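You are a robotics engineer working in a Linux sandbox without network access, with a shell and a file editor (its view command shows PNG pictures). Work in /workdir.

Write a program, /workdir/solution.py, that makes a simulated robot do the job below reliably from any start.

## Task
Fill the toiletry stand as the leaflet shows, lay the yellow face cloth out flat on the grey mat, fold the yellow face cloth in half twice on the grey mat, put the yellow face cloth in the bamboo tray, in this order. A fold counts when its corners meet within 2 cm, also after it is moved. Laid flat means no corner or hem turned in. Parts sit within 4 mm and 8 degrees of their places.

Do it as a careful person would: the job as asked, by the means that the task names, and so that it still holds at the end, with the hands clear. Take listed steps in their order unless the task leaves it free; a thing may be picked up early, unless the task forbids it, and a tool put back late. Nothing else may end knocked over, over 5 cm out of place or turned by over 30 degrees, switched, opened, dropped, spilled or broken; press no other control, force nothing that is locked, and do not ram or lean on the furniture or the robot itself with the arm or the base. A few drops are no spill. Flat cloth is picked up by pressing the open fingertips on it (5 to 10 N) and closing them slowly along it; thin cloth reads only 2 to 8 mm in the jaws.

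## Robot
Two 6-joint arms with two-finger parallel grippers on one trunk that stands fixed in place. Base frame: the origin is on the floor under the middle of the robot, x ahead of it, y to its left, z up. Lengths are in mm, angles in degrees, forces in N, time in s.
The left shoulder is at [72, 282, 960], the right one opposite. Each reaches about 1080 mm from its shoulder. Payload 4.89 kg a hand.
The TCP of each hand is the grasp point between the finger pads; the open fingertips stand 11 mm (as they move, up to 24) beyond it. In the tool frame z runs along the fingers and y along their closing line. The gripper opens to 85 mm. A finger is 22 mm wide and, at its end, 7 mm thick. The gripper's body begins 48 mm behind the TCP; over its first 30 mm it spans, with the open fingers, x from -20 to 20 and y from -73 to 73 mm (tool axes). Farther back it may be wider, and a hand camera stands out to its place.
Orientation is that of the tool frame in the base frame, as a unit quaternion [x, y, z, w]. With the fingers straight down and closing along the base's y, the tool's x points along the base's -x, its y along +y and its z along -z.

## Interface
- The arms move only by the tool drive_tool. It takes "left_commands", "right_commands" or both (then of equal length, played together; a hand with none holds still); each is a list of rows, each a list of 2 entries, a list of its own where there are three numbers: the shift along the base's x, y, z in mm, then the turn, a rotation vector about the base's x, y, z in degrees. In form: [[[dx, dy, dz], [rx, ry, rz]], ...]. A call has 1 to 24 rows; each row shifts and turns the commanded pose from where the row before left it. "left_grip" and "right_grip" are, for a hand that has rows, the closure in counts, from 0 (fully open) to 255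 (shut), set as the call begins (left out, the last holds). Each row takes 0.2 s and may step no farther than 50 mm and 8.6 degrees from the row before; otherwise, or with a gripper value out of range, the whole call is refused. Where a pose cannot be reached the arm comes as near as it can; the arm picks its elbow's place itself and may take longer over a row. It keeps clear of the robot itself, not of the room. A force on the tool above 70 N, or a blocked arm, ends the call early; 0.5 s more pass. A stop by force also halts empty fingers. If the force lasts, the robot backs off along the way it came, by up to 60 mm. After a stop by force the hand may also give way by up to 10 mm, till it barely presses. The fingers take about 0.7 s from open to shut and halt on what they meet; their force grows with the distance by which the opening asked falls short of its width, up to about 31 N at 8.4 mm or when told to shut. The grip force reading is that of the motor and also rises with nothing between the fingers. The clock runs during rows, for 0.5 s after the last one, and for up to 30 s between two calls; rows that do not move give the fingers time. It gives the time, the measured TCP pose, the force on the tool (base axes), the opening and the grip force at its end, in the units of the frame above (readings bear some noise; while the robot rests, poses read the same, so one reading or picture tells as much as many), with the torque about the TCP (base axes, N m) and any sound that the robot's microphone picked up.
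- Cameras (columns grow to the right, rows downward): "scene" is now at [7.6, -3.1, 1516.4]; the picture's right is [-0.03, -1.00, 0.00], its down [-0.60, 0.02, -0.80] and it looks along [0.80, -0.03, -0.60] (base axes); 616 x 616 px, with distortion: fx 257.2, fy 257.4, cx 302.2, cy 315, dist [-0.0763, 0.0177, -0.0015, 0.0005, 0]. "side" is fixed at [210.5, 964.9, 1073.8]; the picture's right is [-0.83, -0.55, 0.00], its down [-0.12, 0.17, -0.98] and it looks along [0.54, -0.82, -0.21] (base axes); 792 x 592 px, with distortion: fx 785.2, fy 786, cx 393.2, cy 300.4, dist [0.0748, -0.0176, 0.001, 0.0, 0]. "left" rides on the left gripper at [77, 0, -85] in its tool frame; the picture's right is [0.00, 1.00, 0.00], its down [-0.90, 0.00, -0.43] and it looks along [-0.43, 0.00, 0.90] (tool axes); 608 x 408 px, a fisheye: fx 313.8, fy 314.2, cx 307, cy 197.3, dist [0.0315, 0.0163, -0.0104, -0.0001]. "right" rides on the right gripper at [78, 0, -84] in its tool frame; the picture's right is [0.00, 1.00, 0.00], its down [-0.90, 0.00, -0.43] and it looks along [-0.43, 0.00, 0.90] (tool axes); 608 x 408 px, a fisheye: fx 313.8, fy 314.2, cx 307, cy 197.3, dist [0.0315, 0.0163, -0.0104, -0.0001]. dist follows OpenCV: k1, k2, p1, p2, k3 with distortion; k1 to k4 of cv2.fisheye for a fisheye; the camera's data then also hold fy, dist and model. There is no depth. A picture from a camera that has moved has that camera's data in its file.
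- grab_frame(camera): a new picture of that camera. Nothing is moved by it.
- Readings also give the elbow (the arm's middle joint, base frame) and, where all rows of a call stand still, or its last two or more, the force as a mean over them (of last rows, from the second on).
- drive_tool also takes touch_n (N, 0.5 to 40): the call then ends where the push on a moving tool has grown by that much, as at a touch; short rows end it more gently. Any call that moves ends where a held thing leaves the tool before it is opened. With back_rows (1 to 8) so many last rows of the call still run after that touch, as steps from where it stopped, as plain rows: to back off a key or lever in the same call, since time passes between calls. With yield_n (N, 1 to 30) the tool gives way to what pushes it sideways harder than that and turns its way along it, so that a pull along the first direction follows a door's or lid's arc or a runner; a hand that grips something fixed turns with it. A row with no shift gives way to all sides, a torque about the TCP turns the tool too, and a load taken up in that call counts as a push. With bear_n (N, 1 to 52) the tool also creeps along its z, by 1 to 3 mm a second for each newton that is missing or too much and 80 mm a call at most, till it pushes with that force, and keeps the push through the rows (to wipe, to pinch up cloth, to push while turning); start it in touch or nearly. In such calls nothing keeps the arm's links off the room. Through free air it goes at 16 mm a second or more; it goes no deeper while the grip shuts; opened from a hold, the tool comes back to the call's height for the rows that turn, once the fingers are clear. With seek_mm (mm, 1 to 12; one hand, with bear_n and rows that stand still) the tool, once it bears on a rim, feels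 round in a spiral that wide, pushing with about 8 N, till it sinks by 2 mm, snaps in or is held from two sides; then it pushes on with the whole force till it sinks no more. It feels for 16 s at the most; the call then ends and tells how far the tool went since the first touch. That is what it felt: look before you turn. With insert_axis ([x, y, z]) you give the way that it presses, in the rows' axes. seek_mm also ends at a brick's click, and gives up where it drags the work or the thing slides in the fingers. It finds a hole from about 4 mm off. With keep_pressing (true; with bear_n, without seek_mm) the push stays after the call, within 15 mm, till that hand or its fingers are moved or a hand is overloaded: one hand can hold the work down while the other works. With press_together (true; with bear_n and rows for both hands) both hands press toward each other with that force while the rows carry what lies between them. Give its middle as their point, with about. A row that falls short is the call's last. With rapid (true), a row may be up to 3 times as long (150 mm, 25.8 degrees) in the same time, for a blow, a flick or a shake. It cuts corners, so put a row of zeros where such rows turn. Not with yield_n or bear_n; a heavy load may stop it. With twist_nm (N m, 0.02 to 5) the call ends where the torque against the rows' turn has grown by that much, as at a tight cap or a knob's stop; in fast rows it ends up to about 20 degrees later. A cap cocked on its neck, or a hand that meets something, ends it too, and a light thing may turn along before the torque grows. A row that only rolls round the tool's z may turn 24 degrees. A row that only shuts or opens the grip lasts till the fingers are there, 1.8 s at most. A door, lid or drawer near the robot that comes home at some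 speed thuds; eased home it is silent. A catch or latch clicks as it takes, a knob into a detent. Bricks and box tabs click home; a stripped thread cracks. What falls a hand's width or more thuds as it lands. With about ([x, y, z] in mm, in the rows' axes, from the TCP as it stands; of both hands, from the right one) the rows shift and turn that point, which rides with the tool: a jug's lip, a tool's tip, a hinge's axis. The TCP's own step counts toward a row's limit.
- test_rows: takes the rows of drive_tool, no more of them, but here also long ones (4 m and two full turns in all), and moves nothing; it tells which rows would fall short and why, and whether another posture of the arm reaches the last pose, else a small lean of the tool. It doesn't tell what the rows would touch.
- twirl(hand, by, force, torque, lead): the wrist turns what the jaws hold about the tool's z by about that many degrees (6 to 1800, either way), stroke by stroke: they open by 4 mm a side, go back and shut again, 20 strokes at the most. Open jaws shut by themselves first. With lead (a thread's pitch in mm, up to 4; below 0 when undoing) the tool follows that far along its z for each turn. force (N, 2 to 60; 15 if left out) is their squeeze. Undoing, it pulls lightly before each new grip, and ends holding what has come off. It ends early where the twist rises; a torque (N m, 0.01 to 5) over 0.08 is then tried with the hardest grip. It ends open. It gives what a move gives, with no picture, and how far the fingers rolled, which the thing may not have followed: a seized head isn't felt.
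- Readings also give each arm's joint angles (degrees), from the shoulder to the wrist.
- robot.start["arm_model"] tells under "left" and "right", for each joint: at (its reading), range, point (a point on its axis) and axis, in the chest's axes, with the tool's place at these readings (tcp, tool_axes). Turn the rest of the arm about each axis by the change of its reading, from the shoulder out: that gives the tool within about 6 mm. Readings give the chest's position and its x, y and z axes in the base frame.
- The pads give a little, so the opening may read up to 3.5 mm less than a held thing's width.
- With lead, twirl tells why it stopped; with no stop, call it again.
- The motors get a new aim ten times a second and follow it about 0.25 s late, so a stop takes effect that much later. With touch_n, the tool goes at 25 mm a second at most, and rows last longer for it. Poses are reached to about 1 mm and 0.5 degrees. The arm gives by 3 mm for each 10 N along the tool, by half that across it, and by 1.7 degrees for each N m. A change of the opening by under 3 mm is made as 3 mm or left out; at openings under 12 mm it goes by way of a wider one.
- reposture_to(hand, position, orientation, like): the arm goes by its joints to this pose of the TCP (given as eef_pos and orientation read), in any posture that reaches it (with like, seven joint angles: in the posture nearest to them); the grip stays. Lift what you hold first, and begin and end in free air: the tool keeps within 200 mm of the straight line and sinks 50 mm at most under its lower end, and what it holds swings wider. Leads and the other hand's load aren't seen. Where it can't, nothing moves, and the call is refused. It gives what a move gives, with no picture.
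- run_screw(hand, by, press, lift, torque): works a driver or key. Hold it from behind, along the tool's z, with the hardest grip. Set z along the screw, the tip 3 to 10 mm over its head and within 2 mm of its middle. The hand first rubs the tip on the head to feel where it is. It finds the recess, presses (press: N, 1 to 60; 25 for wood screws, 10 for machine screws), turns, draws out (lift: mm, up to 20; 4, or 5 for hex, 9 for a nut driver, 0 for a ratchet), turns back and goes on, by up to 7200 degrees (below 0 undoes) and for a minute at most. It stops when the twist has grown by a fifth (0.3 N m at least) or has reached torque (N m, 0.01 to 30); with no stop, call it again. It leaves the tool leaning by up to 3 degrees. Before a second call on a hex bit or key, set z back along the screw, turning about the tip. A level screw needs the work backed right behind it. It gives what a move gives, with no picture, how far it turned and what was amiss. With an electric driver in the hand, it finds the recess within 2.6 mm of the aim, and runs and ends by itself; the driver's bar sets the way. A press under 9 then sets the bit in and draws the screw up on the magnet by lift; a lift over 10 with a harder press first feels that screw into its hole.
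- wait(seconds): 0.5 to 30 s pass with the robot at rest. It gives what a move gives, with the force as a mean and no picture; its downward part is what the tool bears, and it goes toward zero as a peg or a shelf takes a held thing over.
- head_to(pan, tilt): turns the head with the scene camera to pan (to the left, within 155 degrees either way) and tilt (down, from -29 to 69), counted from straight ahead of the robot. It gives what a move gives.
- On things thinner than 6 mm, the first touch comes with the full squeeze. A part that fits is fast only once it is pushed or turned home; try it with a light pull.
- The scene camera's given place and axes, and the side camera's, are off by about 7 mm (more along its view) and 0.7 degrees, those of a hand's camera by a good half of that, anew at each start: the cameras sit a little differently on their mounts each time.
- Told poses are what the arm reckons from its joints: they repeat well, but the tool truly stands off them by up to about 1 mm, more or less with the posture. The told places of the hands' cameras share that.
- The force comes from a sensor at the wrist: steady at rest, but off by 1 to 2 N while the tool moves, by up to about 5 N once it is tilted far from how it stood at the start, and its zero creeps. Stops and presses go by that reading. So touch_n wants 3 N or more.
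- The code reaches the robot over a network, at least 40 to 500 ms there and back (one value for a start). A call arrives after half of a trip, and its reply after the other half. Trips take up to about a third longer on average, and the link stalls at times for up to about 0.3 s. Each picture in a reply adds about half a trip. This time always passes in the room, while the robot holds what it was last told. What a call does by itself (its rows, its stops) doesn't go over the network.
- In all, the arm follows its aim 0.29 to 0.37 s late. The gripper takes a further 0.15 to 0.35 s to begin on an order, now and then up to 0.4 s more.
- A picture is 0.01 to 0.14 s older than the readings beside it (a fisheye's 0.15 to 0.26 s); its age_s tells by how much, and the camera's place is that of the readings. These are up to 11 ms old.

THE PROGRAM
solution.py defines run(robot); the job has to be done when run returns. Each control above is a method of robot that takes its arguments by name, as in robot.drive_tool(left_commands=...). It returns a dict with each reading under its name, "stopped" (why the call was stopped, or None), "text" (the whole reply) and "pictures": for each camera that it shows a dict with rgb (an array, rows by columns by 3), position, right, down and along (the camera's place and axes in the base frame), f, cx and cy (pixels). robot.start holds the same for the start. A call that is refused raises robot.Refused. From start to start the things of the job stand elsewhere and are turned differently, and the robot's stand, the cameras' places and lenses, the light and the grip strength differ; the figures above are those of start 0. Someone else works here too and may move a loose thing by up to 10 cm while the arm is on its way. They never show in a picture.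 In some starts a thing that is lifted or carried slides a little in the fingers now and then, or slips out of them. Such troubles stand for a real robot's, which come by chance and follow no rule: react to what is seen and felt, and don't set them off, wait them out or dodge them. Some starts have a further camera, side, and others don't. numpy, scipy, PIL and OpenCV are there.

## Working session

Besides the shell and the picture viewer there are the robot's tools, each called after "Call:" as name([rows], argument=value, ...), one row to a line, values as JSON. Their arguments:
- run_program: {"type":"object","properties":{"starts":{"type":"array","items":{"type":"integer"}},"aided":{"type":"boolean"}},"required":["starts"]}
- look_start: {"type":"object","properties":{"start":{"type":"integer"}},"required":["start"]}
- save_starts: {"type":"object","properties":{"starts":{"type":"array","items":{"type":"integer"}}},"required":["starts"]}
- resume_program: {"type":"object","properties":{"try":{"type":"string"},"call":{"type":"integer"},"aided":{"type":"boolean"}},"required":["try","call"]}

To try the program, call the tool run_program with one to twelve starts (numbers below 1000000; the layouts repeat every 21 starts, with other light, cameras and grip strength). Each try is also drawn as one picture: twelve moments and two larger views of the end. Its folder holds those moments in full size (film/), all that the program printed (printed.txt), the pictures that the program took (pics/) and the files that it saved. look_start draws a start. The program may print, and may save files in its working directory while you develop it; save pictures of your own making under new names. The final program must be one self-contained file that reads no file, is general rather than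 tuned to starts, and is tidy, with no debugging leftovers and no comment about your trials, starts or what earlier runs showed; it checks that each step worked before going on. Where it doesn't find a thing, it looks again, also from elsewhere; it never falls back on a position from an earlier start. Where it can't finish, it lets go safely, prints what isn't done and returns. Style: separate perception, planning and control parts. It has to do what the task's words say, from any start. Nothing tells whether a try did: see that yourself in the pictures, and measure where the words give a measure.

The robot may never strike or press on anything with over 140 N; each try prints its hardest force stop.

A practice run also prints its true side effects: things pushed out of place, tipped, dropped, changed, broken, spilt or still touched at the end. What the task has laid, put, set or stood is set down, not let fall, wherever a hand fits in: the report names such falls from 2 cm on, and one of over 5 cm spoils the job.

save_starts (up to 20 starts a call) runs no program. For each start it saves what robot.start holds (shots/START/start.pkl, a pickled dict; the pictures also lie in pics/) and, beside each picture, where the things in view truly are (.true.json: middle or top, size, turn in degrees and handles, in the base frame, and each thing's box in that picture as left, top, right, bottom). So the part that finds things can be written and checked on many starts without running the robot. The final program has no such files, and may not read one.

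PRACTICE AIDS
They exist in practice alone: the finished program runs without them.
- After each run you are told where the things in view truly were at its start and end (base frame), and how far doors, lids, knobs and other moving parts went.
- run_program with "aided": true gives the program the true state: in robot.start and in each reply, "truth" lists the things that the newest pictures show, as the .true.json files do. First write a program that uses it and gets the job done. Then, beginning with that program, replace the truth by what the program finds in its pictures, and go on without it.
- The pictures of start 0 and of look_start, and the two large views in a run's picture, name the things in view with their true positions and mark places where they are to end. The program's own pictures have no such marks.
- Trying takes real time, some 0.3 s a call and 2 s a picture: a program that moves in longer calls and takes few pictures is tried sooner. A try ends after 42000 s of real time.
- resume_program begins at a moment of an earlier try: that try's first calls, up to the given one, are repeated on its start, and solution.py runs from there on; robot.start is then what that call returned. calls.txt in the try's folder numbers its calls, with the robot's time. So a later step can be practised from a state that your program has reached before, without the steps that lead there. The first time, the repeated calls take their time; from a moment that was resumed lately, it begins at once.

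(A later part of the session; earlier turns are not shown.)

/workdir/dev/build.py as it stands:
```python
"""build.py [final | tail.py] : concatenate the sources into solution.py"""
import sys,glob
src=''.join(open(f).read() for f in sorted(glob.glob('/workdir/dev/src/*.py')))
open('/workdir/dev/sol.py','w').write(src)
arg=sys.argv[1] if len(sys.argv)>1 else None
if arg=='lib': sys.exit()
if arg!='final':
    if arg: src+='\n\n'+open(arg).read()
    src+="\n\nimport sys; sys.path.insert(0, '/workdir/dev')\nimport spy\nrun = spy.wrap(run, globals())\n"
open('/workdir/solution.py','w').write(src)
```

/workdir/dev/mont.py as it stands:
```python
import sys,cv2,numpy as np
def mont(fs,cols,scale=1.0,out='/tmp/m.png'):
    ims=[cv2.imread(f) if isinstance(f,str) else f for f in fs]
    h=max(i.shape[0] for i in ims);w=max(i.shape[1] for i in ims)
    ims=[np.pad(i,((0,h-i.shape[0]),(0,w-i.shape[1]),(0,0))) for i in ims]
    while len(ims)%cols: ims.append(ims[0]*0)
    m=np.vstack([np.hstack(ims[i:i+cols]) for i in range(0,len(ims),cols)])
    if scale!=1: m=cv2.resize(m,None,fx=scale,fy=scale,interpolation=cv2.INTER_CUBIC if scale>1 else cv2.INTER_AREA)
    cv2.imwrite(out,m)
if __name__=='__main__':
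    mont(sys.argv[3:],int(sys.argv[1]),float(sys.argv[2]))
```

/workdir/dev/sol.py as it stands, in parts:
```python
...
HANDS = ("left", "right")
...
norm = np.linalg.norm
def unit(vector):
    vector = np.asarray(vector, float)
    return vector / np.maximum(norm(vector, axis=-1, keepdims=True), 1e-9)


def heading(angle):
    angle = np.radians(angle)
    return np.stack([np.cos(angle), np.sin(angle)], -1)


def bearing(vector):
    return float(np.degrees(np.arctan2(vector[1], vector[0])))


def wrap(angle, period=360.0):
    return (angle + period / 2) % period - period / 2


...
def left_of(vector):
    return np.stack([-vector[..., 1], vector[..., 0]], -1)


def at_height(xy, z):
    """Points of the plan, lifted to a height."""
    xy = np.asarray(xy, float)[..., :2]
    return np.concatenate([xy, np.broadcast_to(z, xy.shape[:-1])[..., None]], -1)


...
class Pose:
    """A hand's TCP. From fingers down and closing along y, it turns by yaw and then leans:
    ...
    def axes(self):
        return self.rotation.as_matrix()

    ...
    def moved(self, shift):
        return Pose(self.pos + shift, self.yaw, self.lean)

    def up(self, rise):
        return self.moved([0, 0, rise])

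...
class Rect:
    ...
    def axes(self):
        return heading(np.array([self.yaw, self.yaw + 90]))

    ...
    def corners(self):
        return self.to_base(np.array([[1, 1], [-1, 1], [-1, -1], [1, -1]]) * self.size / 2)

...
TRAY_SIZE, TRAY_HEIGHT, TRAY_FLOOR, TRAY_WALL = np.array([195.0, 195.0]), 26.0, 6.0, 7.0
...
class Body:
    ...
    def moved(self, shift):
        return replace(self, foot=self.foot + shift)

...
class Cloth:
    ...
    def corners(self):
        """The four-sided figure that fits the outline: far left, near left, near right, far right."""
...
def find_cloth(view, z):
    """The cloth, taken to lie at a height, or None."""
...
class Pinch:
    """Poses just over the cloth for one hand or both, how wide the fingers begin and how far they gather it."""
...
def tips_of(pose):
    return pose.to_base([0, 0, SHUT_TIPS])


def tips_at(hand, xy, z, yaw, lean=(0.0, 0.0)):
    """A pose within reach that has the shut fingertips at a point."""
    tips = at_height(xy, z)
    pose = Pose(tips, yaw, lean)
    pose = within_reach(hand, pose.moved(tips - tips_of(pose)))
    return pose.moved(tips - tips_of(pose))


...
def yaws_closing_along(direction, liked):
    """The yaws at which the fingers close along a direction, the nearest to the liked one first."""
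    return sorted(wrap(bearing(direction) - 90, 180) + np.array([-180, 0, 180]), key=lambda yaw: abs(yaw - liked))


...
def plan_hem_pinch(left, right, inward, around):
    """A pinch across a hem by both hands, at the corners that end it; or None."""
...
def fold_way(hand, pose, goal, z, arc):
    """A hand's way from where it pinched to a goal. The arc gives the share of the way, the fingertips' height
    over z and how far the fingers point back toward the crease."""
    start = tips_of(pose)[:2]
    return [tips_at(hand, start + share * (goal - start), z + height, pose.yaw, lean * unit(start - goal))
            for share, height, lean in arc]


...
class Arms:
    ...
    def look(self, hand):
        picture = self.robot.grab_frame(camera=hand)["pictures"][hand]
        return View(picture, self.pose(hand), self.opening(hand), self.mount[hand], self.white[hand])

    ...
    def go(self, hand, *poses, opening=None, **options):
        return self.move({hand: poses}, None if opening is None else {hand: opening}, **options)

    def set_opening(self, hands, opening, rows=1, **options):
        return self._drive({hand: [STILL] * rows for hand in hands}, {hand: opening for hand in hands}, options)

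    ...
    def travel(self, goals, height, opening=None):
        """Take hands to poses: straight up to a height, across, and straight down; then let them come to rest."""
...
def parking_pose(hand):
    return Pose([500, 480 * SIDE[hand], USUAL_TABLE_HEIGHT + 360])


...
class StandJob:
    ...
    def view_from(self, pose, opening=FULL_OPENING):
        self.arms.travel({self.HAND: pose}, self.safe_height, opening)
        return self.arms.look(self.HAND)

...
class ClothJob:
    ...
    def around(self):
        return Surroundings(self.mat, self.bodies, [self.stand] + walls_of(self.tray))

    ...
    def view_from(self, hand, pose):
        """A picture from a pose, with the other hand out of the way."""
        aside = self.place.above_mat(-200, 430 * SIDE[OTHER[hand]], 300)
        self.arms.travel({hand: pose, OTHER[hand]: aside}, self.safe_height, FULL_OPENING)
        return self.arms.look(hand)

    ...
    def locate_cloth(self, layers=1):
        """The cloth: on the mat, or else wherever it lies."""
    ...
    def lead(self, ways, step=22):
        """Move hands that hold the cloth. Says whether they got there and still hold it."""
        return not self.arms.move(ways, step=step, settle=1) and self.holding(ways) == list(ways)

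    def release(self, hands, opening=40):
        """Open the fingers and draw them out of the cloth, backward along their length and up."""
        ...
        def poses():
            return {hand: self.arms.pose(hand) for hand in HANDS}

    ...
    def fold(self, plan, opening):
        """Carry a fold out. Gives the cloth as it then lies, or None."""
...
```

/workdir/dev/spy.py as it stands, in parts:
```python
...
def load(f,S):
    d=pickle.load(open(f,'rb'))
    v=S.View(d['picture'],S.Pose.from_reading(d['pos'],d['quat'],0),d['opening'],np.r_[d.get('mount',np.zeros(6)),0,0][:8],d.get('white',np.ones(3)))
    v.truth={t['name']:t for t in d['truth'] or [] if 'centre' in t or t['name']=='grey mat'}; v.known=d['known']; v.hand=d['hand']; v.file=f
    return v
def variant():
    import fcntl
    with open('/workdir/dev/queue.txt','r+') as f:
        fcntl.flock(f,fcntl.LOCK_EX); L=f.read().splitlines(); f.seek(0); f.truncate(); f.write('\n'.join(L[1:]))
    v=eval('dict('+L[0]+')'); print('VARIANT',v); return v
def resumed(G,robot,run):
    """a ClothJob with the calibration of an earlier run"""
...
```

Call:
resume_program(try="027_start3", call=104, aided=true)

```text
start 3: the program ran to its end; ended at 361 s after 31 calls; force stops 0; side effects: none; picture: runs/028_start3/film.png
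truly, at the start (base frame, mm): toiletry stand middle [830.0, 259.0, 751.0], turned -92.0 degrees; footed soap dish middle [657.0, 424.0, 756.0], turned 131.0 degrees; shampoo bottle middle [660.0, 340.0, 782.0], turned -54.0 degrees; shower gel bottle middle [830.0, 439.0, 782.0], turned 71.0 degrees; lotion bottle middle [957.0, 442.0, 782.0], turned 173.0 degrees; tooth mug middle [756.0, 391.0, 777.0], turned -58.0 degrees; round guest soap middle [765.0, 519.0, 750.0], turned -3.0 degrees; yellow face cloth middle [962.0, -360.0, 758.0], its own corners [[1036.0, -285.0, 743.0], [993.0, -421.0, 745.0], [951.0, -462.0, 743.0], [859.0, -260.0, 748.0]], 36% lying open; grey mat top [785.0, 0.0, 743.0], turned -90.0 degrees; bamboo tray top [733.0, -317.0, 746.0], turned -84.0 degrees; bamboo tray middle [733.0, -317.0, 753.0], turned -84.0 degrees
truly, at the end (base frame, mm): toiletry stand middle [830.0, 259.0, 751.0], turned -92.0 degrees; footed soap dish middle [657.0, 424.0, 756.0], turned 131.0 degrees; shampoo bottle middle [660.0, 340.0, 782.0], turned -54.0 degrees; shower gel bottle middle [830.0, 439.0, 782.0], turned 71.0 degrees; lotion bottle middle [957.0, 442.0, 782.0], turned 173.0 degrees; tooth mug middle [756.0, 391.0, 777.0], turned -58.0 degrees; round guest soap middle [765.0, 519.0, 750.0], turned -3.0 degrees; yellow face cloth middle [717.0, -63.0, 754.0], its own corners [[657.0, -122.0, 764.0], [650.0, -140.0, 755.0], [646.0, -130.0, 751.0], [651.0, -127.0, 746.0]], 29% lying open; grey mat top [785.0, 0.0, 743.0], turned -90.0 degrees; bamboo tray top [733.0, -317.0, 746.0], turned -84.0 degrees; bamboo tray middle [733.0, -317.0, 753.0], turned -84.0 degrees
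```

```bash
cd /workdir/dev; cut -c1-170 ../runs/028_start3/log.txt | grep -E "C \[|STOP|look"; python3 - <<'EOF'
import cv2,glob,pickle,numpy as np
from mont import mont
ims=[]
for f in sorted(glob.glob(f'/workdir/runs/028_start3/v*.pkl')):
    d=pickle.load(open(f,'rb')); im=cv2.cvtColor(d['picture']['rgb'],cv2.COLOR_RGB2BGR).copy(); ims.append(im)
mont(ims,2,1.0)
EOF
```

```text
      C [[660, -127, 766], [649, -142, 754], [645, -129, 751], [651, -127, 746]] 0.28 784
[2] side_looks t=284 R[580.3 -77.4 800.2] y-0 l[55  0] F[0 2 0] w85.1 g0
[3] look right side_looks
[4] side_looks t=290 R[ 689.7 -197.8  800.6] y90 l[ 0 55] F[-2  0 -3] w85.1 g0
[5] look right side_looks
[7] pat t=299 R[ 667.7 -120.4  780.2] y0 l[0 0] F[-1 -1  2] w0.0 g18 touch_n=5 STOP row 11 (right hand): touch
      C [[660, -127, 754], [649, -142, 753], [645, -129, 748], [651, -127, 745]] 0.28 783
      C [[660, -127, 765], [649, -142, 754], [645, -129, 751], [651, -127, 746]] 0.28 784
[9] side_looks t=305 R[580.5 -77.8 800. ] y-0 l[55  0] F[0 2 0] w85.1 g0
[10] look right side_looks
[11] side_looks t=311 R[ 690.  -198.2  799.6] y90 l[ 0 55] F[-1 -2 -2] w85.1 g0
[12] look right side_looks
[14] pat t=320 R[668.4  -4.2 778.8] y-0 l[0 0] F[-2  0  4] w0.0 g17 touch_n=10 STOP row 11 (right hand): touch
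      C [[657, -124, 766], [648, -141, 755], [645, -129, 751], [651, -127, 746]] 0.28 784
[17] pat t=327 R[720.5  -5.3 779.1] y-0 l[0 0] F[-1  0  4] w0.0 g16 touch_n=10 STOP row 10 (right hand): touch
      C [[656, -121, 765], [648, -140, 756], [645, -129, 751], [651, -127, 746]] 0.28 785
[20] pat t=334 R[775.7  -4.8 779.3] y0 l[0 0] F[-1  0  3] w0.0 g16 touch_n=10 STOP row 11 (right hand): touch
[23] pat t=342 R[ 780.4 -119.2  779.1] y0 l[0 0] F[-1  0  4] w0.0 g16 touch_n=10 STOP row 11 (right hand): touch
      C [[657, -121, 764], [650, -140, 755], [646, -130, 751], [651, -127, 746]] 0.29 766
[26] pat t=349 R[ 668.7 -119.9  780.7] y0 l[0 0] F[-1 -1  2] w0.0 g16 touch_n=5 STOP row 11 (right hand): touch
      C [[658, -121, 754], [650, -140, 754], [646, -129, 747], [651, -127, 745]] 0.29 773
      C [[657, -122, 764], [650, -140, 755], [646, -130, 751], [651, -127, 746]] 0.29 773
[28] side_looks t=354 R[580.  -78.3 799.9] y-0 l[55  0] F[1 2 0] w84.8 g0
[29] look right side_looks
[30] side_looks t=360 R[ 691.3 -198.1  800.1] y90 l[ 0 55] F[-1 -1 -2] w84.8 g0
[31] look right side_looks
```

View /tmp/m.png

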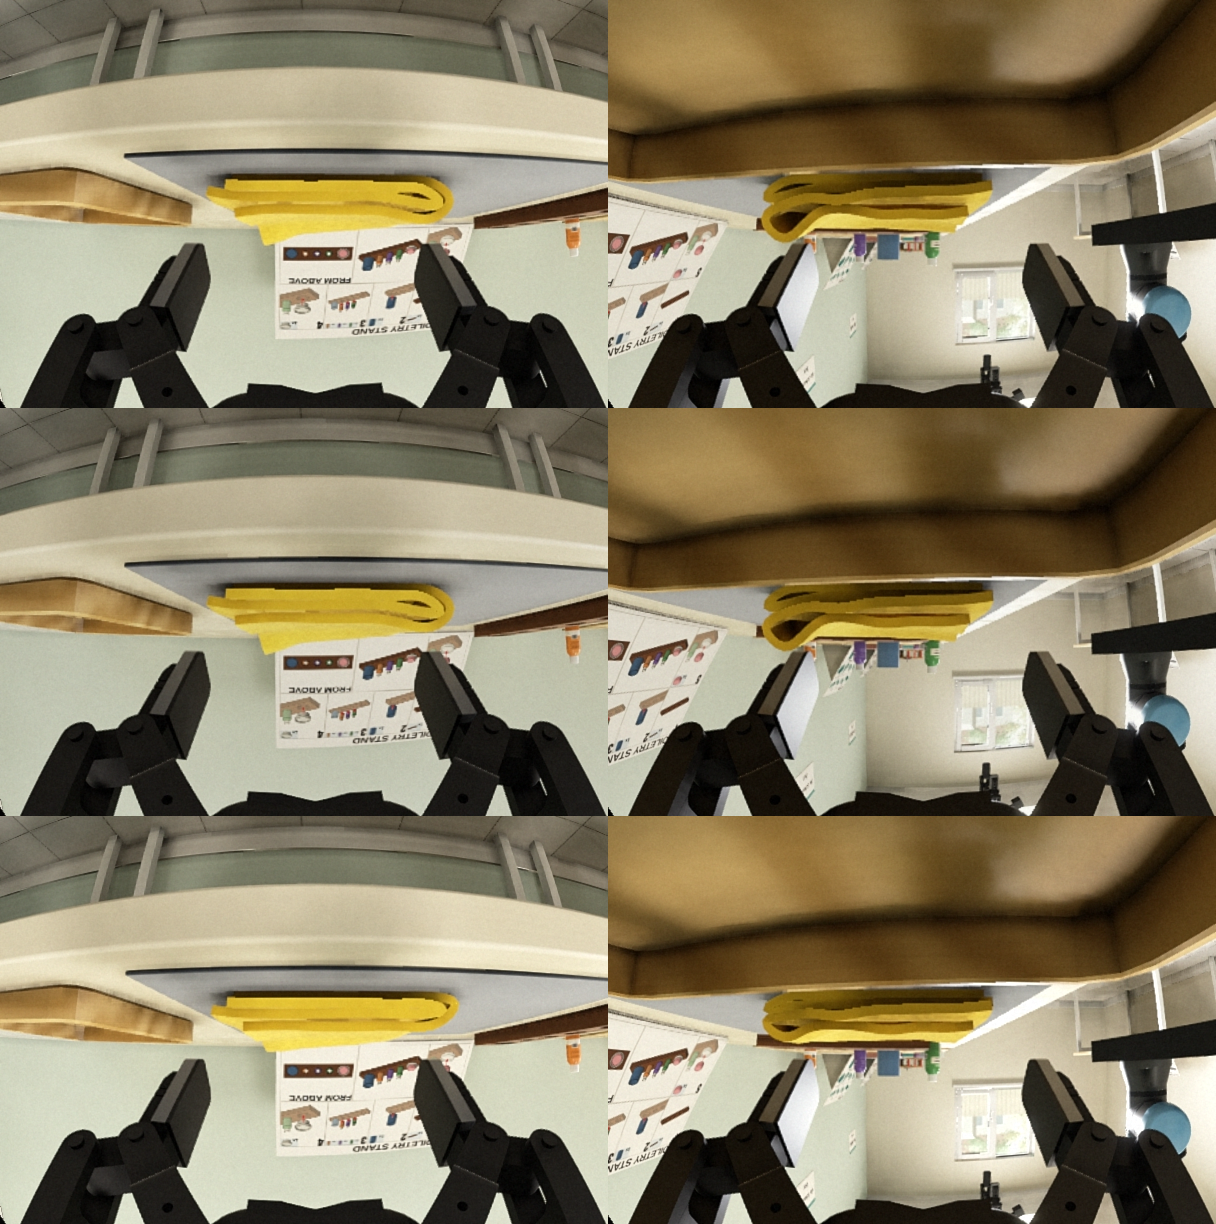

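```bash
cd /workdir/dev; cat > tail_x.py <<'EOF'
P=dict(run='027_start3',steps='12', f1=(50,44), y1=(4,9), side=16, hem=20, op1=42, g1=16, rel1=25, z1=12,
       s2=0.35, d2=19, op2=50, l2=9, g2=16, e2=50, x2=0, z2=21, rel2=30, press=0,
       grip='corner', opc=58, dc=27, lc=14, gc=26, relc=40, zc=10, leanc=25, fwd=25, back=45)
def plan_first_fold(cloth, around):
    global FROM_SIDE, FROM_HEM
    FROM_SIDE,FROM_HEM=P['side'],P['hem']
    far_left, near_left, near_right, far_right = cloth.corners
    inward = unit(near_left + near_right - far_left - far_right)
    pinch = replace(plan_hem_pinch(far_left, far_right, inward, around),opening=P['op1'],gathered=P['g1'])
    leftward = unit(near_left - near_right)
    goals = {"left": near_left - P['f1'][0] * inward - (FROM_SIDE + P['y1'][0]) * leftward,
             "right": near_right - P['f1'][1] * inward + (FROM_SIDE - P['y1'][1]) * leftward}
    arc = ((0.05, 29, 0), (0.2, 69, 0), (0.5, 99, 10), (0.8, 76, 25), (0.95, 42, 30), (1, P['z1'], 30))
    return pinch, {hand: fold_way(hand, pinch.poses[hand], goals[hand], around.mat.z, arc) for hand in HANDS}
def plan_second_fold(cloth, around):
    far_left, near_left, near_right, far_right = cloth.corners; s=P['s2']
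    start, end = (1-s) * near_left + s * far_left, (1-s) * near_right + s * far_right
    way = unit(end - start)
    pose = tips_at("left", start + P['d2'] * way, around.mat.z + 11, yaws_closing_along(way, 0)[0], P['l2'] * way)
    arc = ((0.05, 30, -6), (0.2, 70, 0), (0.5, 105, 10), (0.8, 80, 24), (0.95, 45, 30), (1, P['z2'], 30))
    return Pinch({"left": pose}, P['op2'],P['g2']), {"left": fold_way("left", pose, end - P['e2'] * way+P['x2']*left_of(way), around.mat.z, arc)}
def plan_carry(cloth, tray, around):
    FL,NL,NR,FR = cloth.corners; c=cloth.corners.mean(0)
    point,quarter={'corner':(NR,45),'centre':(FL,45),'left':((FL+NL)/2,0),'far':((FL+FR)/2,0),'near':((NL+NR)/2,0),'right':((FR+NR)/2,0),
                   'nl':(NL,45),'fr':(FR,45)}[P['grip']]
    inward, opening, half = unit(c - point), P['opc'], 97.0 if quarter else 72.
    pose = tips_at("right", point + P['dc'] * inward, around.mat.z + 17, yaws_closing_along(inward, P.get('yawc',-10))[0], P['lc'] * inward)
    length, start = 2 * half - 35, tips_of(pose)[:2]
    lifting = [tips_at("right", start + share * length * inward, around.mat.z + 5 + height, pose.yaw)
               for share, height in ((0.15, 0.5 * length), (0.55, 0.95 * length), (0.7, length + 60))]
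    turn = wrap(tray.yaw + quarter - bearing(inward), 90)
    inward, floor = heading(bearing(inward) + turn), tray.z - TRAY_HEIGHT + TRAY_FLOOR + 5
    first, last = tray.centre + (half - P['fwd']) * inward, tray.centre - (half - P['back']) * inward; L=P['leanc']
    laying = [tips_at("right", first + share * (last - first), floor + height, pose.yaw + turn, lean * inward)
              for share, height, lean in ((0, length + 60, 0), (0, 0.92 * length+P.get('hi',0), 0), (0.25, 0.75 * length, L*.2),
                                          (0.6, 0.45 * length, L*.6), (0.9, 0.17 * length+P['zc']-10, L), (1, P['zc'], L))]
    return Pinch({"right": pose}, opening, P['gc']), {"right": lifting}, {"right": laying}
def report(tag):
    c=np.array(spy.CUR.truth['yellow face cloth']['own_corners']); t=spy.CUR.truth['yellow face cloth']
    if tag=='fold1':
        L=c[np.argsort(-c[:,1])]; out=[]
        for p in (L[:2],L[2:]):
            p=p[np.argsort(p[:,2])]; out.append((p[1]-p[0]).astype(int).tolist())
        print('R',tag,out); return
    d=c[:,None]-c[None]; b=c[np.argsort(c[:,2])]
    print('R',tag,'xy %.0f 3d %.0f'%(norm(d[...,:2],axis=2).max(),norm(d,axis=2).max()),(c-b[0]).astype(int).tolist(),'z',b[0][2],'top',t['top_z'],'mid',np.round(np.array(t['centre'][:2])-spy.CUR.truth['bamboo tray']['centre'][:2]) if tag=='carry' else '')
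def run(robot):
    P.update(spy.variant())
    j=spy.resumed(globals(),robot,P['run']); a=j.arms; m=j.mat; S=P['steps']
    cloth=j.locate_cloth({'1':1,'2':2,'c':4}[S[0]])
    if '1' in S: cloth=j.fold(plan_first_fold(cloth,j.around),P['rel1']); report('fold1')
    if '2' in S: cloth=j.fold(plan_second_fold(cloth,j.around),P['rel2']); report('fold2')
    if P['press']:
        FL,NL,NR,FR=cloth.corners; c=cloth.corners.mean(0)
        for p,d in (((FL+NL)/2,FL-NL),((FL+FR)/2,FL-FR)):
            q=tips_at('left',p+14*unit(c-p),m.z+45,yaws_closing_along(d,0)[0])
            a.travel({'left':q},880,70); a.go('left',q.up(-50),step=5,touch_n=P['press']); a.go('left',a.pose('left').up(60))
        cloth=j.locate_cloth(4); report('press')
    if 'c' in S:
        a.travel({'left':parking_pose('left')},900)
        pinch,lifting,laying=plan_carry(cloth,j.tray,j.around)
        ok=j.pinch(pinch) and j.lead(lifting,20) and j.lead(laying,16)
        j.release(['right'],P['relc']); j.view_from("right", Pose(at_height(j.tray.centre - [50, 0], j.tray.z + 185))); print('R ok',ok); report('carry')
EOF
python3 build.py tail_x.py; cat > queue.txt <<'EOF'
steps='c',grip='centre',opc=70,dc=30,lc=10,back=40
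steps='c',grip='left',opc=60,dc=22,lc=12,back=25,fwd=15
steps='c',grip='far',opc=60,dc=22,lc=12,back=25,fwd=15,yawc=60
steps='c',grip='left',opc=60,dc=22,lc=12,back=25,fwd=15,press=10
EOF
cat > rr.sh <<'EOF'
#!/bin/bash
# rr.sh first_run_number : results of experiments
for d in /workdir/runs/*; do n=$(basename $d); if [ $((10#${n:0:3})) -ge $1 ]; then echo "$n $(grep -E '^VARIANT' $d/log.txt | cut -c9- | tr -d \"\')"; grep -E '^R |Error|Trouble' $d/log.txt | cut -c1-170; fi; done
EOF
chmod +x rr.sh
```

```text
(no output)
```

Call:
resume_program(try="027_start3", call=104, aided=true)

```text
start 3: the program ran to its end; ended at 322 s after 17 calls; force stops 0; side effects: none; picture: runs/029_start3/film.png
truly, at the start (base frame, mm): toiletry stand middle [830.0, 259.0, 751.0], turned -92.0 degrees; footed soap dish middle [657.0, 424.0, 756.0], turned 131.0 degrees; shampoo bottle middle [660.0, 340.0, 782.0], turned -54.0 degrees; shower gel bottle middle [830.0, 439.0, 782.0], turned 71.0 degrees; lotion bottle middle [957.0, 442.0, 782.0], turned 173.0 degrees; tooth mug middle [756.0, 391.0, 777.0], turned -58.0 degrees; round guest soap middle [765.0, 519.0, 750.0], turned -3.0 degrees; yellow face cloth middle [962.0, -360.0, 758.0], its own corners [[1036.0, -285.0, 743.0], [993.0, -421.0, 745.0], [951.0, -462.0, 743.0], [859.0, -260.0, 748.0]], 36% lying open; grey mat top [785.0, 0.0, 743.0], turned -90.0 degrees; bamboo tray top [733.0, -317.0, 746.0], turned -84.0 degrees; bamboo tray middle [733.0, -317.0, 753.0], turned -84.0 degrees
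truly, at the end (base frame, mm): toiletry stand middle [830.0, 259.0, 751.0], turned -92.0 degrees; footed soap dish middle [657.0, 424.0, 756.0], turned 131.0 degrees; shampoo bottle middle [660.0, 340.0, 782.0], turned -54.0 degrees; shower gel bottle middle [830.0, 439.0, 782.0], turned 71.0 degrees; lotion bottle middle [957.0, 442.0, 782.0], turned 173.0 degrees; tooth mug middle [756.0, 391.0, 777.0], turned -58.0 degrees; round guest soap middle [765.0, 519.0, 750.0], turned -3.0 degrees; yellow face cloth middle [732.0, -310.0, 762.0], its own corners [[678.0, -375.0, 776.0], [675.0, -375.0, 749.0], [678.0, -371.0, 753.0], [677.0, -331.0, 749.0]], 26% lying open; grey mat top [785.0, 0.0, 743.0], turned -90.0 degrees; bamboo tray top [733.0, -317.0, 746.0], turned -84.0 degrees; bamboo tray middle [733.0, -317.0, 753.0], turned -84.0 degrees
```

Call:
resume_program(try="027_start3", call=104, aided=true)

```text
start 3: the program ran to its end; ended at 322 s after 17 calls; force stops 0; side effects: none; picture: runs/030_start3/film.png
truly, at the start (base frame, mm): toiletry stand middle [830.0, 259.0, 751.0], turned -92.0 degrees; footed soap dish middle [657.0, 424.0, 756.0], turned 131.0 degrees; shampoo bottle middle [660.0, 340.0, 782.0], turned -54.0 degrees; shower gel bottle middle [830.0, 439.0, 782.0], turned 71.0 degrees; lotion bottle middle [957.0, 442.0, 782.0], turned 173.0 degrees; tooth mug middle [756.0, 391.0, 777.0], turned -58.0 degrees; round guest soap middle [765.0, 519.0, 750.0], turned -3.0 degrees; yellow face cloth middle [962.0, -360.0, 758.0], its own corners [[1036.0, -285.0, 743.0], [993.0, -421.0, 745.0], [951.0, -462.0, 743.0], [859.0, -260.0, 748.0]], 36% lying open; grey mat top [785.0, 0.0, 743.0], turned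 -90.0 degrees; bamboo tray top [733.0, -317.0, 746.0], turned -84.0 degrees; bamboo tray middle [733.0, -317.0, 753.0], turned -84.0 degrees
truly, at the end (base frame, mm): toiletry stand middle [830.0, 259.0, 751.0], turned -92.0 degrees; footed soap dish middle [657.0, 424.0, 756.0], turned 131.0 degrees; shampoo bottle middle [660.0, 340.0, 782.0], turned -54.0 degrees; shower gel bottle middle [830.0, 439.0, 782.0], turned 71.0 degrees; lotion bottle middle [957.0, 442.0, 782.0], turned 173.0 degrees; tooth mug middle [756.0, 391.0, 777.0], turned -58.0 degrees; round guest soap middle [765.0, 519.0, 750.0], turned -3.0 degrees; yellow face cloth middle [732.0, -314.0, 761.0], its own corners [[672.0, -374.0, 768.0], [679.0, -401.0, 749.0], [669.0, -394.0, 749.0], [670.0, -356.0, 749.0]], 26% lying open; grey mat top [785.0, 0.0, 743.0], turned -90.0 degrees; bamboo tray top [733.0, -317.0, 746.0], turned -84.0 degrees; bamboo tray middle [733.0, -317.0, 753.0], turned -84.0 degrees
```

Call:
resume_program(try="027_start3", call=104, aided=true)

```text
start 3: the program ran to its end; ended at 324 s after 17 calls; force stops 0; side effects: none; picture: runs/031_start3/film.png
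truly, at the start (base frame, mm): toiletry stand middle [830.0, 259.0, 751.0], turned -92.0 degrees; footed soap dish middle [657.0, 424.0, 756.0], turned 131.0 degrees; shampoo bottle middle [660.0, 340.0, 782.0], turned -54.0 degrees; shower gel bottle middle [830.0, 439.0, 782.0], turned 71.0 degrees; lotion bottle middle [957.0, 442.0, 782.0], turned 173.0 degrees; tooth mug middle [756.0, 391.0, 777.0], turned -58.0 degrees; round guest soap middle [765.0, 519.0, 750.0], turned -3.0 degrees; yellow face cloth middle [962.0, -360.0, 758.0], its own corners [[1036.0, -285.0, 743.0], [993.0, -421.0, 745.0], [951.0, -462.0, 743.0], [859.0, -260.0, 748.0]], 36% lying open; grey mat top [785.0, 0.0, 743.0], turned -90.0 degrees; bamboo tray top [733.0, -317.0, 746.0], turned -84.0 degrees; bamboo tray middle [733.0, -317.0, 753.0], turned -84.0 degrees
truly, at the end (base frame, mm): toiletry stand middle [830.0, 259.0, 751.0], turned -92.0 degrees; footed soap dish middle [657.0, 424.0, 756.0], turned 131.0 degrees; shampoo bottle middle [660.0, 340.0, 782.0], turned -54.0 degrees; shower gel bottle middle [830.0, 439.0, 782.0], turned 71.0 degrees; lotion bottle middle [957.0, 442.0, 782.0], turned 173.0 degrees; tooth mug middle [756.0, 391.0, 777.0], turned -58.0 degrees; round guest soap middle [765.0, 519.0, 750.0], turned -3.0 degrees; yellow face cloth middle [742.0, -318.0, 760.0], its own corners [[694.0, -381.0, 780.0], [677.0, -396.0, 763.0], [680.0, -393.0, 758.0], [713.0, -357.0, 748.0]], 28% lying open; grey mat top [785.0, 0.0, 743.0], turned -90.0 degrees; bamboo tray top [733.0, -317.0, 746.0], turned -84.0 degrees; bamboo tray middle [733.0, -317.0, 753.0], turned -84.0 degrees
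```

Call:
resume_program(try="027_start3", call=104, aided=true)

```text
start 3: the program ran to its end; ended at 346 s after 25 calls; force stops 0; side effects: none; picture: runs/032_start3/film.png
truly, at the start (base frame, mm): toiletry stand middle [830.0, 259.0, 751.0], turned -92.0 degrees; footed soap dish middle [657.0, 424.0, 756.0], turned 131.0 degrees; shampoo bottle middle [660.0, 340.0, 782.0], turned -54.0 degrees; shower gel bottle middle [830.0, 439.0, 782.0], turned 71.0 degrees; lotion bottle middle [957.0, 442.0, 782.0], turned 173.0 degrees; tooth mug middle [756.0, 391.0, 777.0], turned -58.0 degrees; round guest soap middle [765.0, 519.0, 750.0], turned -3.0 degrees; yellow face cloth middle [962.0, -360.0, 758.0], its own corners [[1036.0, -285.0, 743.0], [993.0, -421.0, 745.0], [951.0, -462.0, 743.0], [859.0, -260.0, 748.0]], 36% lying open; grey mat top [785.0, 0.0, 743.0], turned -90.0 degrees; bamboo tray top [733.0, -317.0, 746.0], turned -84.0 degrees; bamboo tray middle [733.0, -317.0, 753.0], turned -84.0 degrees
truly, at the end (base frame, mm): toiletry stand middle [830.0, 259.0, 751.0], turned -92.0 degrees; footed soap dish middle [657.0, 424.0, 756.0], turned 131.0 degrees; shampoo bottle middle [660.0, 340.0, 782.0], turned -54.0 degrees; shower gel bottle middle [830.0, 439.0, 782.0], turned 71.0 degrees; lotion bottle middle [957.0, 442.0, 782.0], turned 173.0 degrees; tooth mug middle [756.0, 391.0, 777.0], turned -58.0 degrees; round guest soap middle [765.0, 519.0, 750.0], turned -3.0 degrees; yellow face cloth middle [731.0, -306.0, 762.0], its own corners [[669.0, -367.0, 781.0], [671.0, -382.0, 749.0], [667.0, -366.0, 751.0], [668.0, -345.0, 749.0]], 26% lying open; grey mat top [785.0, 0.0, 743.0], turned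 -90.0 degrees; bamboo tray top [733.0, -317.0, 746.0], turned -84.0 degrees; bamboo tray middle [733.0, -317.0, 753.0], turned -84.0 degrees
```

```bash
cd /workdir/dev; ./rr.sh 29
```

```text
029_start3 {steps: c, grip: centre, opc: 70, dc: 30, lc: 10, back: 40}
R ok True
R carry xy 44 3d 52 [[3, 0, 27], [0, 0, 0], [3, 4, 4], [2, 44, 0]] z 749.0 top 784.0 mid [-1.  7.]
030_start3 {steps: c, grip: left, opc: 60, dc: 22, lc: 12, back: 25, fwd: 15}
R ok True
R carry xy 46 3d 46 [[-7, 27, 19], [0, 0, 0], [-10, 7, 0], [-9, 45, 0]] z 749.0 top 788.0 mid [-1.  3.]
031_start3 {steps: c, grip: far, opc: 60, dc: 22, lc: 12, back: 25, fwd: 15, yawc: 60}
R ok True
R carry xy 53 3d 55 [[-19, -24, 32], [-36, -39, 15], [-33, -36, 10], [0, 0, 0]] z 748.0 top 786.0 mid [ 9. -1.]
032_start3 {steps: c, grip: left, opc: 60, dc: 22, lc: 12, back: 25, fwd: 15, press: 10}
R press xy 20 3d 23 [[8, 3, 21], [-2, -14, 9], [-5, -2, 5], [0, 0, 0]] z 746.0 top 777.0 mid 
R ok True
R carry xy 37 3d 39 [[-2, 15, 32], [0, 0, 0], [-4, 16, 2], [-3, 37, 0]] z 749.0 top 788.0 mid [-2. 11.]
```

```bash
cd /workdir/dev; python3 - <<'EOF'
s=open('tail_x.py').read()
s=s.replace("fwd=25, back=45)","fwd=25, back=45, slide='push', over=36, ls=50, ds=28, ops=60, zs=10, lr=45, rels=30, zr=12)")
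s=s.replace("'c':4}","'c':4,'s':4}")
s+='''    if 's' in S:
        a.travel({'left':parking_pose('left')},900)
        FL,NL,NR,FR=cloth.corners; edge=m.centre[0]-195; d=NR[0]-(edge-P['over'])
        if P['slide']=='push':
            q=Pose(at_height((FL+FR)/2+[26,0],m.z+11+2),0)
            a.travel({'right':q.up(30)},880,85); a.go('right',q,step=8,settle=1); a.go('right',q.moved([-d-15,0,0]),step=6,settle=1); report('slid')
            a.go('right',a.pose('right').moved([12,0,0]),a.pose('right').moved([12,0,80]),step=20)
        else:
            q=Pose(at_height((NL+NR)/2+[65,0],m.z+11+35),0)
            a.travel({'right':q},880,85); a.go('right',q.up(-35),step=5,touch_n=3); a.go('right',a.pose('right').moved([-d,0,0]),step=6,settle=1); report('slid')
            a.go('right',a.pose('right').up(80),step=20)
        view=j.view_from('right',Pose(at_height(cloth.corners.mean(0)+[-d-30,0],m.z+230)))
        cloth=find_cloth(view,m.z+12); report('slid2')
        FL,NL,NR,FR=cloth.corners; inward=unit(FL-NR); yaw=yaws_closing_along(inward,-45)[0]
        g=tips_at('right',NR+P['ds']*inward,m.z+P['zs'],yaw,P['ls']*inward)
        pre=g.moved(at_height(-60*inward,0))
        a.travel({'right':pre},880,P['ops']); a.look('right')
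        if a.go('right',g,step=5,touch_n=4,settle=1): print('R touched')
        a.look('right'); report('before')
        a.set_opening(['right'],0); a.look('right'); report('gripped'); print('R width',a.opening('right'))
        start=tips_of(g)[:2]; half=97; length=2*half-P['ds']; L=P['ls']
        lifting=[tips_at('right',start+s*length*inward,m.z+5+h,yaw,l*inward) for s,h,l in ((0.02,.2*length,L),(0.15,.5*length,.7*L),(.55,.95*length,.3*L),(.7,length+50,0))]
        tray=j.tray; turn=wrap(tray.yaw+45-bearing(inward),90)
        inward,floor=heading(bearing(inward)+turn),tray.z-TRAY_HEIGHT+TRAY_FLOOR+5
        first,last=tray.centre+(half-P['fwd'])*inward,tray.centre-(half-P['back'])*inward; L=P['lr']
        laying=[tips_at('right',first+s*(last-first),floor+h,yaw+turn,l*inward) for s,h,l in ((0,length+50,0),(0,.92*length,0),(.25,.75*length,.25*L),(.6,.45*length,.6*L),(.9,.17*length,L),(1,P['zr'],L))]
        ok=j.lead({'right':lifting},20); a.look('right'); report('hang'); ok=ok and j.lead({'right':laying},16); a.look('right'); report('laid')
        a.set_opening(['right'],P['rels']); p=a.pose('right'); a.go('right',p.moved(-50*p.axes[:,2]),p.moved(-50*p.axes[:,2]).up(80),step=12)
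        j.view_from("right", Pose(at_height(j.tray.centre - [50, 0], j.tray.z + 185))); print('R ok',ok); report('carry')
'''
open('tail_x.py','w').write(s)
EOF
python3 build.py tail_x.py; cat > queue.txt <<'EOF'
steps='s',back=32
steps='s',slide='drag',ls=80,back=32
EOF
```

```text
(no output)
```

Call:
resume_program(try="027_start3", call=104, aided=true)

```text
start 3: the program ran to its end; ended at 337 s after 24 calls; force stops 0; side effects: none; picture: runs/033_start3/film.png
truly, at the start (base frame, mm): toiletry stand middle [830.0, 259.0, 751.0], turned -92.0 degrees; footed soap dish middle [657.0, 424.0, 756.0], turned 131.0 degrees; shampoo bottle middle [660.0, 340.0, 782.0], turned -54.0 degrees; shower gel bottle middle [830.0, 439.0, 782.0], turned 71.0 degrees; lotion bottle middle [957.0, 442.0, 782.0], turned 173.0 degrees; tooth mug middle [756.0, 391.0, 777.0], turned -58.0 degrees; round guest soap middle [765.0, 519.0, 750.0], turned -3.0 degrees; yellow face cloth middle [962.0, -360.0, 758.0], its own corners [[1036.0, -285.0, 743.0], [993.0, -421.0, 745.0], [951.0, -462.0, 743.0], [859.0, -260.0, 748.0]], 36% lying open; grey mat top [785.0, 0.0, 743.0], turned -90.0 degrees; bamboo tray top [733.0, -317.0, 746.0], turned -84.0 degrees; bamboo tray middle [733.0, -317.0, 753.0], turned -84.0 degrees
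truly, at the end (base frame, mm): toiletry stand middle [830.0, 259.0, 751.0], turned -92.0 degrees; footed soap dish middle [657.0, 424.0, 756.0], turned 131.0 degrees; shampoo bottle middle [660.0, 340.0, 782.0], turned -54.0 degrees; shower gel bottle middle [830.0, 439.0, 782.0], turned 71.0 degrees; lotion bottle middle [957.0, 442.0, 782.0], turned 173.0 degrees; tooth mug middle [756.0, 391.0, 777.0], turned -58.0 degrees; round guest soap middle [765.0, 519.0, 750.0], turned -3.0 degrees; yellow face cloth middle [722.0, -229.0, 762.0], its own corners [[802.0, -138.0, 764.0], [694.0, -379.0, 780.0], [608.0, -213.0, 743.0], [610.0, -125.0, 746.0]], 44% lying open; grey mat top [785.0, 0.0, 743.0], turned -90.0 degrees; bamboo tray top [731.0, -320.0, 746.0], turned -84.0 degrees; bamboo tray middle [731.0, -320.0, 753.0], turned -84.0 degrees
```

Call:
resume_program(try="027_start3", call=104, aided=true)

```text
start 3: the program ran to its end; ended at 337 s after 24 calls; force stops 0; side effects: none; picture: runs/034_start3/film.png
truly, at the start (base frame, mm): toiletry stand middle [830.0, 259.0, 751.0], turned -92.0 degrees; footed soap dish middle [657.0, 424.0, 756.0], turned 131.0 degrees; shampoo bottle middle [660.0, 340.0, 782.0], turned -54.0 degrees; shower gel bottle middle [830.0, 439.0, 782.0], turned 71.0 degrees; lotion bottle middle [957.0, 442.0, 782.0], turned 173.0 degrees; tooth mug middle [756.0, 391.0, 777.0], turned -58.0 degrees; round guest soap middle [765.0, 519.0, 750.0], turned -3.0 degrees; yellow face cloth middle [962.0, -360.0, 758.0], its own corners [[1036.0, -285.0, 743.0], [993.0, -421.0, 745.0], [951.0, -462.0, 743.0], [859.0, -260.0, 748.0]], 36% lying open; grey mat top [785.0, 0.0, 743.0], turned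 -90.0 degrees; bamboo tray top [733.0, -317.0, 746.0], turned -84.0 degrees; bamboo tray middle [733.0, -317.0, 753.0], turned -84.0 degrees
truly, at the end (base frame, mm): toiletry stand middle [830.0, 259.0, 751.0], turned -92.0 degrees; footed soap dish middle [657.0, 424.0, 756.0], turned 131.0 degrees; shampoo bottle middle [660.0, 340.0, 782.0], turned -54.0 degrees; shower gel bottle middle [830.0, 439.0, 782.0], turned 71.0 degrees; lotion bottle middle [957.0, 442.0, 782.0], turned 173.0 degrees; tooth mug middle [756.0, 391.0, 777.0], turned -58.0 degrees; round guest soap middle [765.0, 519.0, 750.0], turned -3.0 degrees; yellow face cloth middle [727.0, -304.0, 762.0], its own corners [[693.0, -369.0, 767.0], [691.0, -386.0, 760.0], [679.0, -379.0, 756.0], [668.0, -386.0, 749.0]], 27% lying open; grey mat top [785.0, 0.0, 743.0], turned -90.0 degrees; bamboo tray top [732.0, -319.0, 746.0], turned -84.0 degrees; bamboo tray middle [732.0, -319.0, 753.0], turned -84.0 degrees
```

```bash
cd /workdir/dev; ./rr.sh 33; grep -E "STOP" ../runs/03[34]*/log.txt | cut -c1-220
```

```text
033_start3 {steps: s, back: 32}
R slid xy 19 3d 24 [[7, 1, 23], [-3, -15, 9], [-6, -3, 5], [0, 0, 0]] z 742.0 top 791.0 mid 
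R slid2 xy 18 3d 24 [[7, 1, 23], [-2, -15, 9], [-6, -3, 5], [0, 0, 0]] z 742.0 top 783.0 mid 
R touched
R before xy 18 3d 24 [[7, 1, 23], [-2, -15, 9], [-6, -3, 5], [0, 0, 0]] z 742.0 top 783.0 mid 
R gripped xy 15 3d 20 [[8, 0, 16], [1, -13, 15], [-5, -2, 2], [0, 0, 0]] z 742.0 top 782.0 mid 
R width 2.0
R hang xy 199 3d 262 [[138, 134, 3], [91, 85, 230], [-6, -3, 5], [0, 0, 0]] z 743.0 top 973.0 mid 
R laid xy 266 3d 267 [[191, 79, 27], [86, -162, 26], [0, 0, 0], [1, 90, 3]] z 743.0 top 789.0 mid 
R ok True
R carry xy 268 3d 270 [[194, 75, 21], [86, -166, 37], [0, 0, 0], [2, 88, 3]] z 743.0 top 795.0 mid [-9. 91.]
034_start3 {steps: s, slide: drag, ls: 80, back: 32}
R slid xy 18 3d 27 [[7, 0, 26], [-2, -16, 9], [-5, -3, 5], [0, 0, 0]] z 740.0 top 784.0 mid 
R slid2 xy 17 3d 23 [[4, 0, 23], [-3, -16, 8], [-6, -3, 4], [0, 0, 0]] z 740.0 top 783.0 mid 
R before xy 17 3d 23 [[4, 0, 23], [-3, -16, 8], [-6, -3, 4], [0, 0, 0]] z 740.0 top 783.0 mid 
R gripped xy 16 3d 16 [[3, 0, 3], [-3, -15, 6], [-6, -2, 2], [0, 0, 0]] z 752.0 top 783.0 mid 
R width 7.3
R hang xy 12 3d 16 [[0, 0, 0], [4, -4, 15], [-6, 2, 10], [-5, -1, 3]] z 965.0 top 980.0 mid 
R laid xy 12 3d 15 [[0, 0, 0], [-1, -12, 9], [-9, -4, 5], [-5, -2, 0]] z 766.0 top 786.0 mid 
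R ok True
R carry xy 30 3d 35 [[25, 17, 18], [23, 0, 11], [11, 7, 7], [0, 0, 0]] z 749.0 top 787.0 mid [-5. 15.]
../runs/033_start3/log.txt:[12] run t=309 R[ 576.1 -142.6  767.6] y-41 l[32 38] F[-2  0 -1] w60.4 g1 touch_n=4 STOP row 14 (right hand): touch
../runs/034_start3/log.txt:[5] run t=290 R[711.3 -65.6 770.2] y0 l[0 0] F[-1  0  2] w85.1 g0 touch_n=3 STOP row 7 (right hand): touch
```

```bash
cd /workdir/dev; sed -n 12,40p ../runs/033_start3/log.txt | cut -c1-190; echo; sed -n 14,50p ../runs/034_start3/log.txt | cut -c1-190 | grep -v "^R"; python3 - <<'EOF'
import cv2,glob,pickle,numpy as np
from mont import mont
ims=[]
for r in ('033','034'):
  for f in sorted(glob.glob(f'/workdir/runs/{r}_start3/v*.pkl'))[1:7]:
    d=pickle.load(open(f,'rb')); im=cv2.cvtColor(d['picture']['rgb'],cv2.COLOR_RGB2BGR).copy(); cv2.putText(im,r+f[-13:-4],(5,20),0,.7,(0,0,255),2); ims.append(im)
mont(ims,3,.75)
EOF
```

```text
[7] run t=297 R[721.8 -59.1 836.5] y0 l[0 0] F[ 0  0 -1] w85.1 g0
[8] run t=300 L[ 584.7  429.6 1043.2] y-0 l[0 0] F[-1  0  0] w84.8 g0 R[597.3 -62.4 973.2] y0 l[0 0] F[ 0  0 -1] w85.1 g0
[9] look right run
   > find_cloth Cloth([147.5 146. ] b7.1 w5.9 whole=True [[709, 8], [568, 6], [572, -149], [725, -128]])
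R slid2 xy 18 3d 24 [[7, 1, 23], [-2, -15, 9], [-6, -3, 5], [0, 0, 0]] z 742.0 top 783.0 mid 
[10] run t=305 R[ 538.8 -186.1  767.9] y-41 l[33 37] F[-1  0 -1] w60.4 g0
[11] look right run
[12] run t=309 R[ 576.1 -142.6  767.6] y-41 l[32 38] F[-2  0 -1] w60.4 g1 touch_n=4 STOP row 14 (right hand): touch
R touched
[13] look right run
R before xy 18 3d 24 [[7, 1, 23], [-2, -15, 9], [-6, -3, 5], [0, 0, 0]] z 742.0 top 783.0 mid 
[14] run t=312 R[ 576.1 -143.   767.1] y-41 l[32 38] F[-1  0 -1] w2.0 g31
      C [[596, -126, 758], [589, -139, 757], [583, -128, 744], [588, -126, 742]] 0.26 782
[15] look right run
R gripped xy 15 3d 20 [[8, 0, 16], [1, -13, 15], [-5, -2, 2], [0, 0, 0]] z 742.0 top 782.0 mid 
R width 2.0
[16] lead t=317 R[666.9 -40.5 987.8] y-41 l[0 0] F[ 0  0 -2] w2.0 g30
      C [[719, 4, 746], [672, -45, 973], [575, -133, 748], [581, -130, 743]] 0.31 973
[17] look right run
R hang xy 199 3d 262 [[138, 134, 3], [91, 85, 230], [-6, -3, 5], [0, 0, 0]] z 743.0 top 973.0 mid 
[18] lead t=324 R[ 754.7 -290.9  897.1] y-39 l[7 8] F[ 0  0 -1] w2.0 g30
      C [[816, -129, 746], [762, -293, 883], [610, -216, 743], [609, -126, 746]] 0.45 883
[19] lead t=327 R[ 683.1 -379.6  778.8] y-39 l[29 35] F[0 0 0] w2.0 g31
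      C [[800, -136, 770], [695, -377, 769], [609, -215, 743], [610, -125, 746]] 0.43 789
[20] look right run
R laid xy 266 3d 267 [[191, 79, 27], [86, -162, 26], [0, 0, 0], [1, 90, 3]] z 743.0 top 789.0 mid 
[21] run t=329 R[ 683.5 -379.7  781.1] y-39 l[28 34] F[1 3 7] w28.7 g0
      C [[802, -138, 764], [695, -380, 776], [608, -213, 743], [610, -125, 746]] 0.44 794
      T bamboo tray [731.0, -320.0, 753.0] tilt 0

[8] run t=299 L[ 585.2  429.9 1043. ] y0 l[0 0] F[-2  0  0] w84.8 g0 R[597.2 -61.9 973.7] y0 l[0 0] F[ 0  0 -1] w85.1 g0
[9] look right run
   > find_cloth Cloth([149.3 148.4] b7.3 w6.1 whole=True [[704, 13], [561, 11], [560, -144], [714, -129]])
[10] run t=305 R[ 525.  -185.   777.4] y-42 l[54 59] F[-1  0 -2] w60.4 g0
[11] look right run
[12] run t=309 R[ 562.6 -139.4  757.3] y-43 l[54 59] F[-2  1 -2] w60.4 g0 touch_n=4
[13] look right run
[14] run t=312 R[ 563.  -139.1  756.8] y-43 l[54 59] F[-2  0 -2] w7.3 g31
      C [[576, -124, 755], [570, -139, 758], [567, -126, 754], [573, -124, 751]] 0.27 783
[15] look right run
[16] lead t=317 R[657.2 -38.4 987. ] y-43 l[0 0] F[ 0  0 -1] w6.9 g31
      C [[658, -37, 965], [662, -41, 980], [652, -35, 975], [653, -38, 968]] 0.12 980
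[17] look right run
[18] lead t=323 R[ 754.3 -290.8  898.2] y-39 l[7 9] F[0 0 0] w6.9 g31
      C [[758, -286, 877], [760, -292, 892], [751, -286, 887], [753, -287, 879]] 0.18 892
[19] lead t=327 R[ 682.2 -379.6  781. ] y-39 l[29 35] F[0 1 2] w6.3 g31
      C [[693, -366, 766], [692, -378, 775], [684, -370, 771], [688, -368, 766]] 0.25 786
[20] look right run
[21] run t=329 R[ 682.2 -379.5  781.3] y-39 l[28 34] F[0 2 4] w30.0 g0
      C [[694, -367, 773], [691, -383, 769], [680, -375, 768], [680, -375, 762]] 0.26 787
[22] run t=333 R[ 659.5 -406.7  895. ] y-39 l[29 35] F[-1  0 -2] w30.4 g0
      C [[693, -369, 767], [691, -386, 760], [679, -379, 756], [668, -386, 749]] 0.27 787
[23] run t=336 L[ 585.1  430.  1043.1] y0 l[0 0] F[-1  0  0] w84.8 g0 R[ 682.5 -317.3  951.9] y0 l[0 0] F[-1  0 -1] w84.8 g0
[24] look right run
END
```

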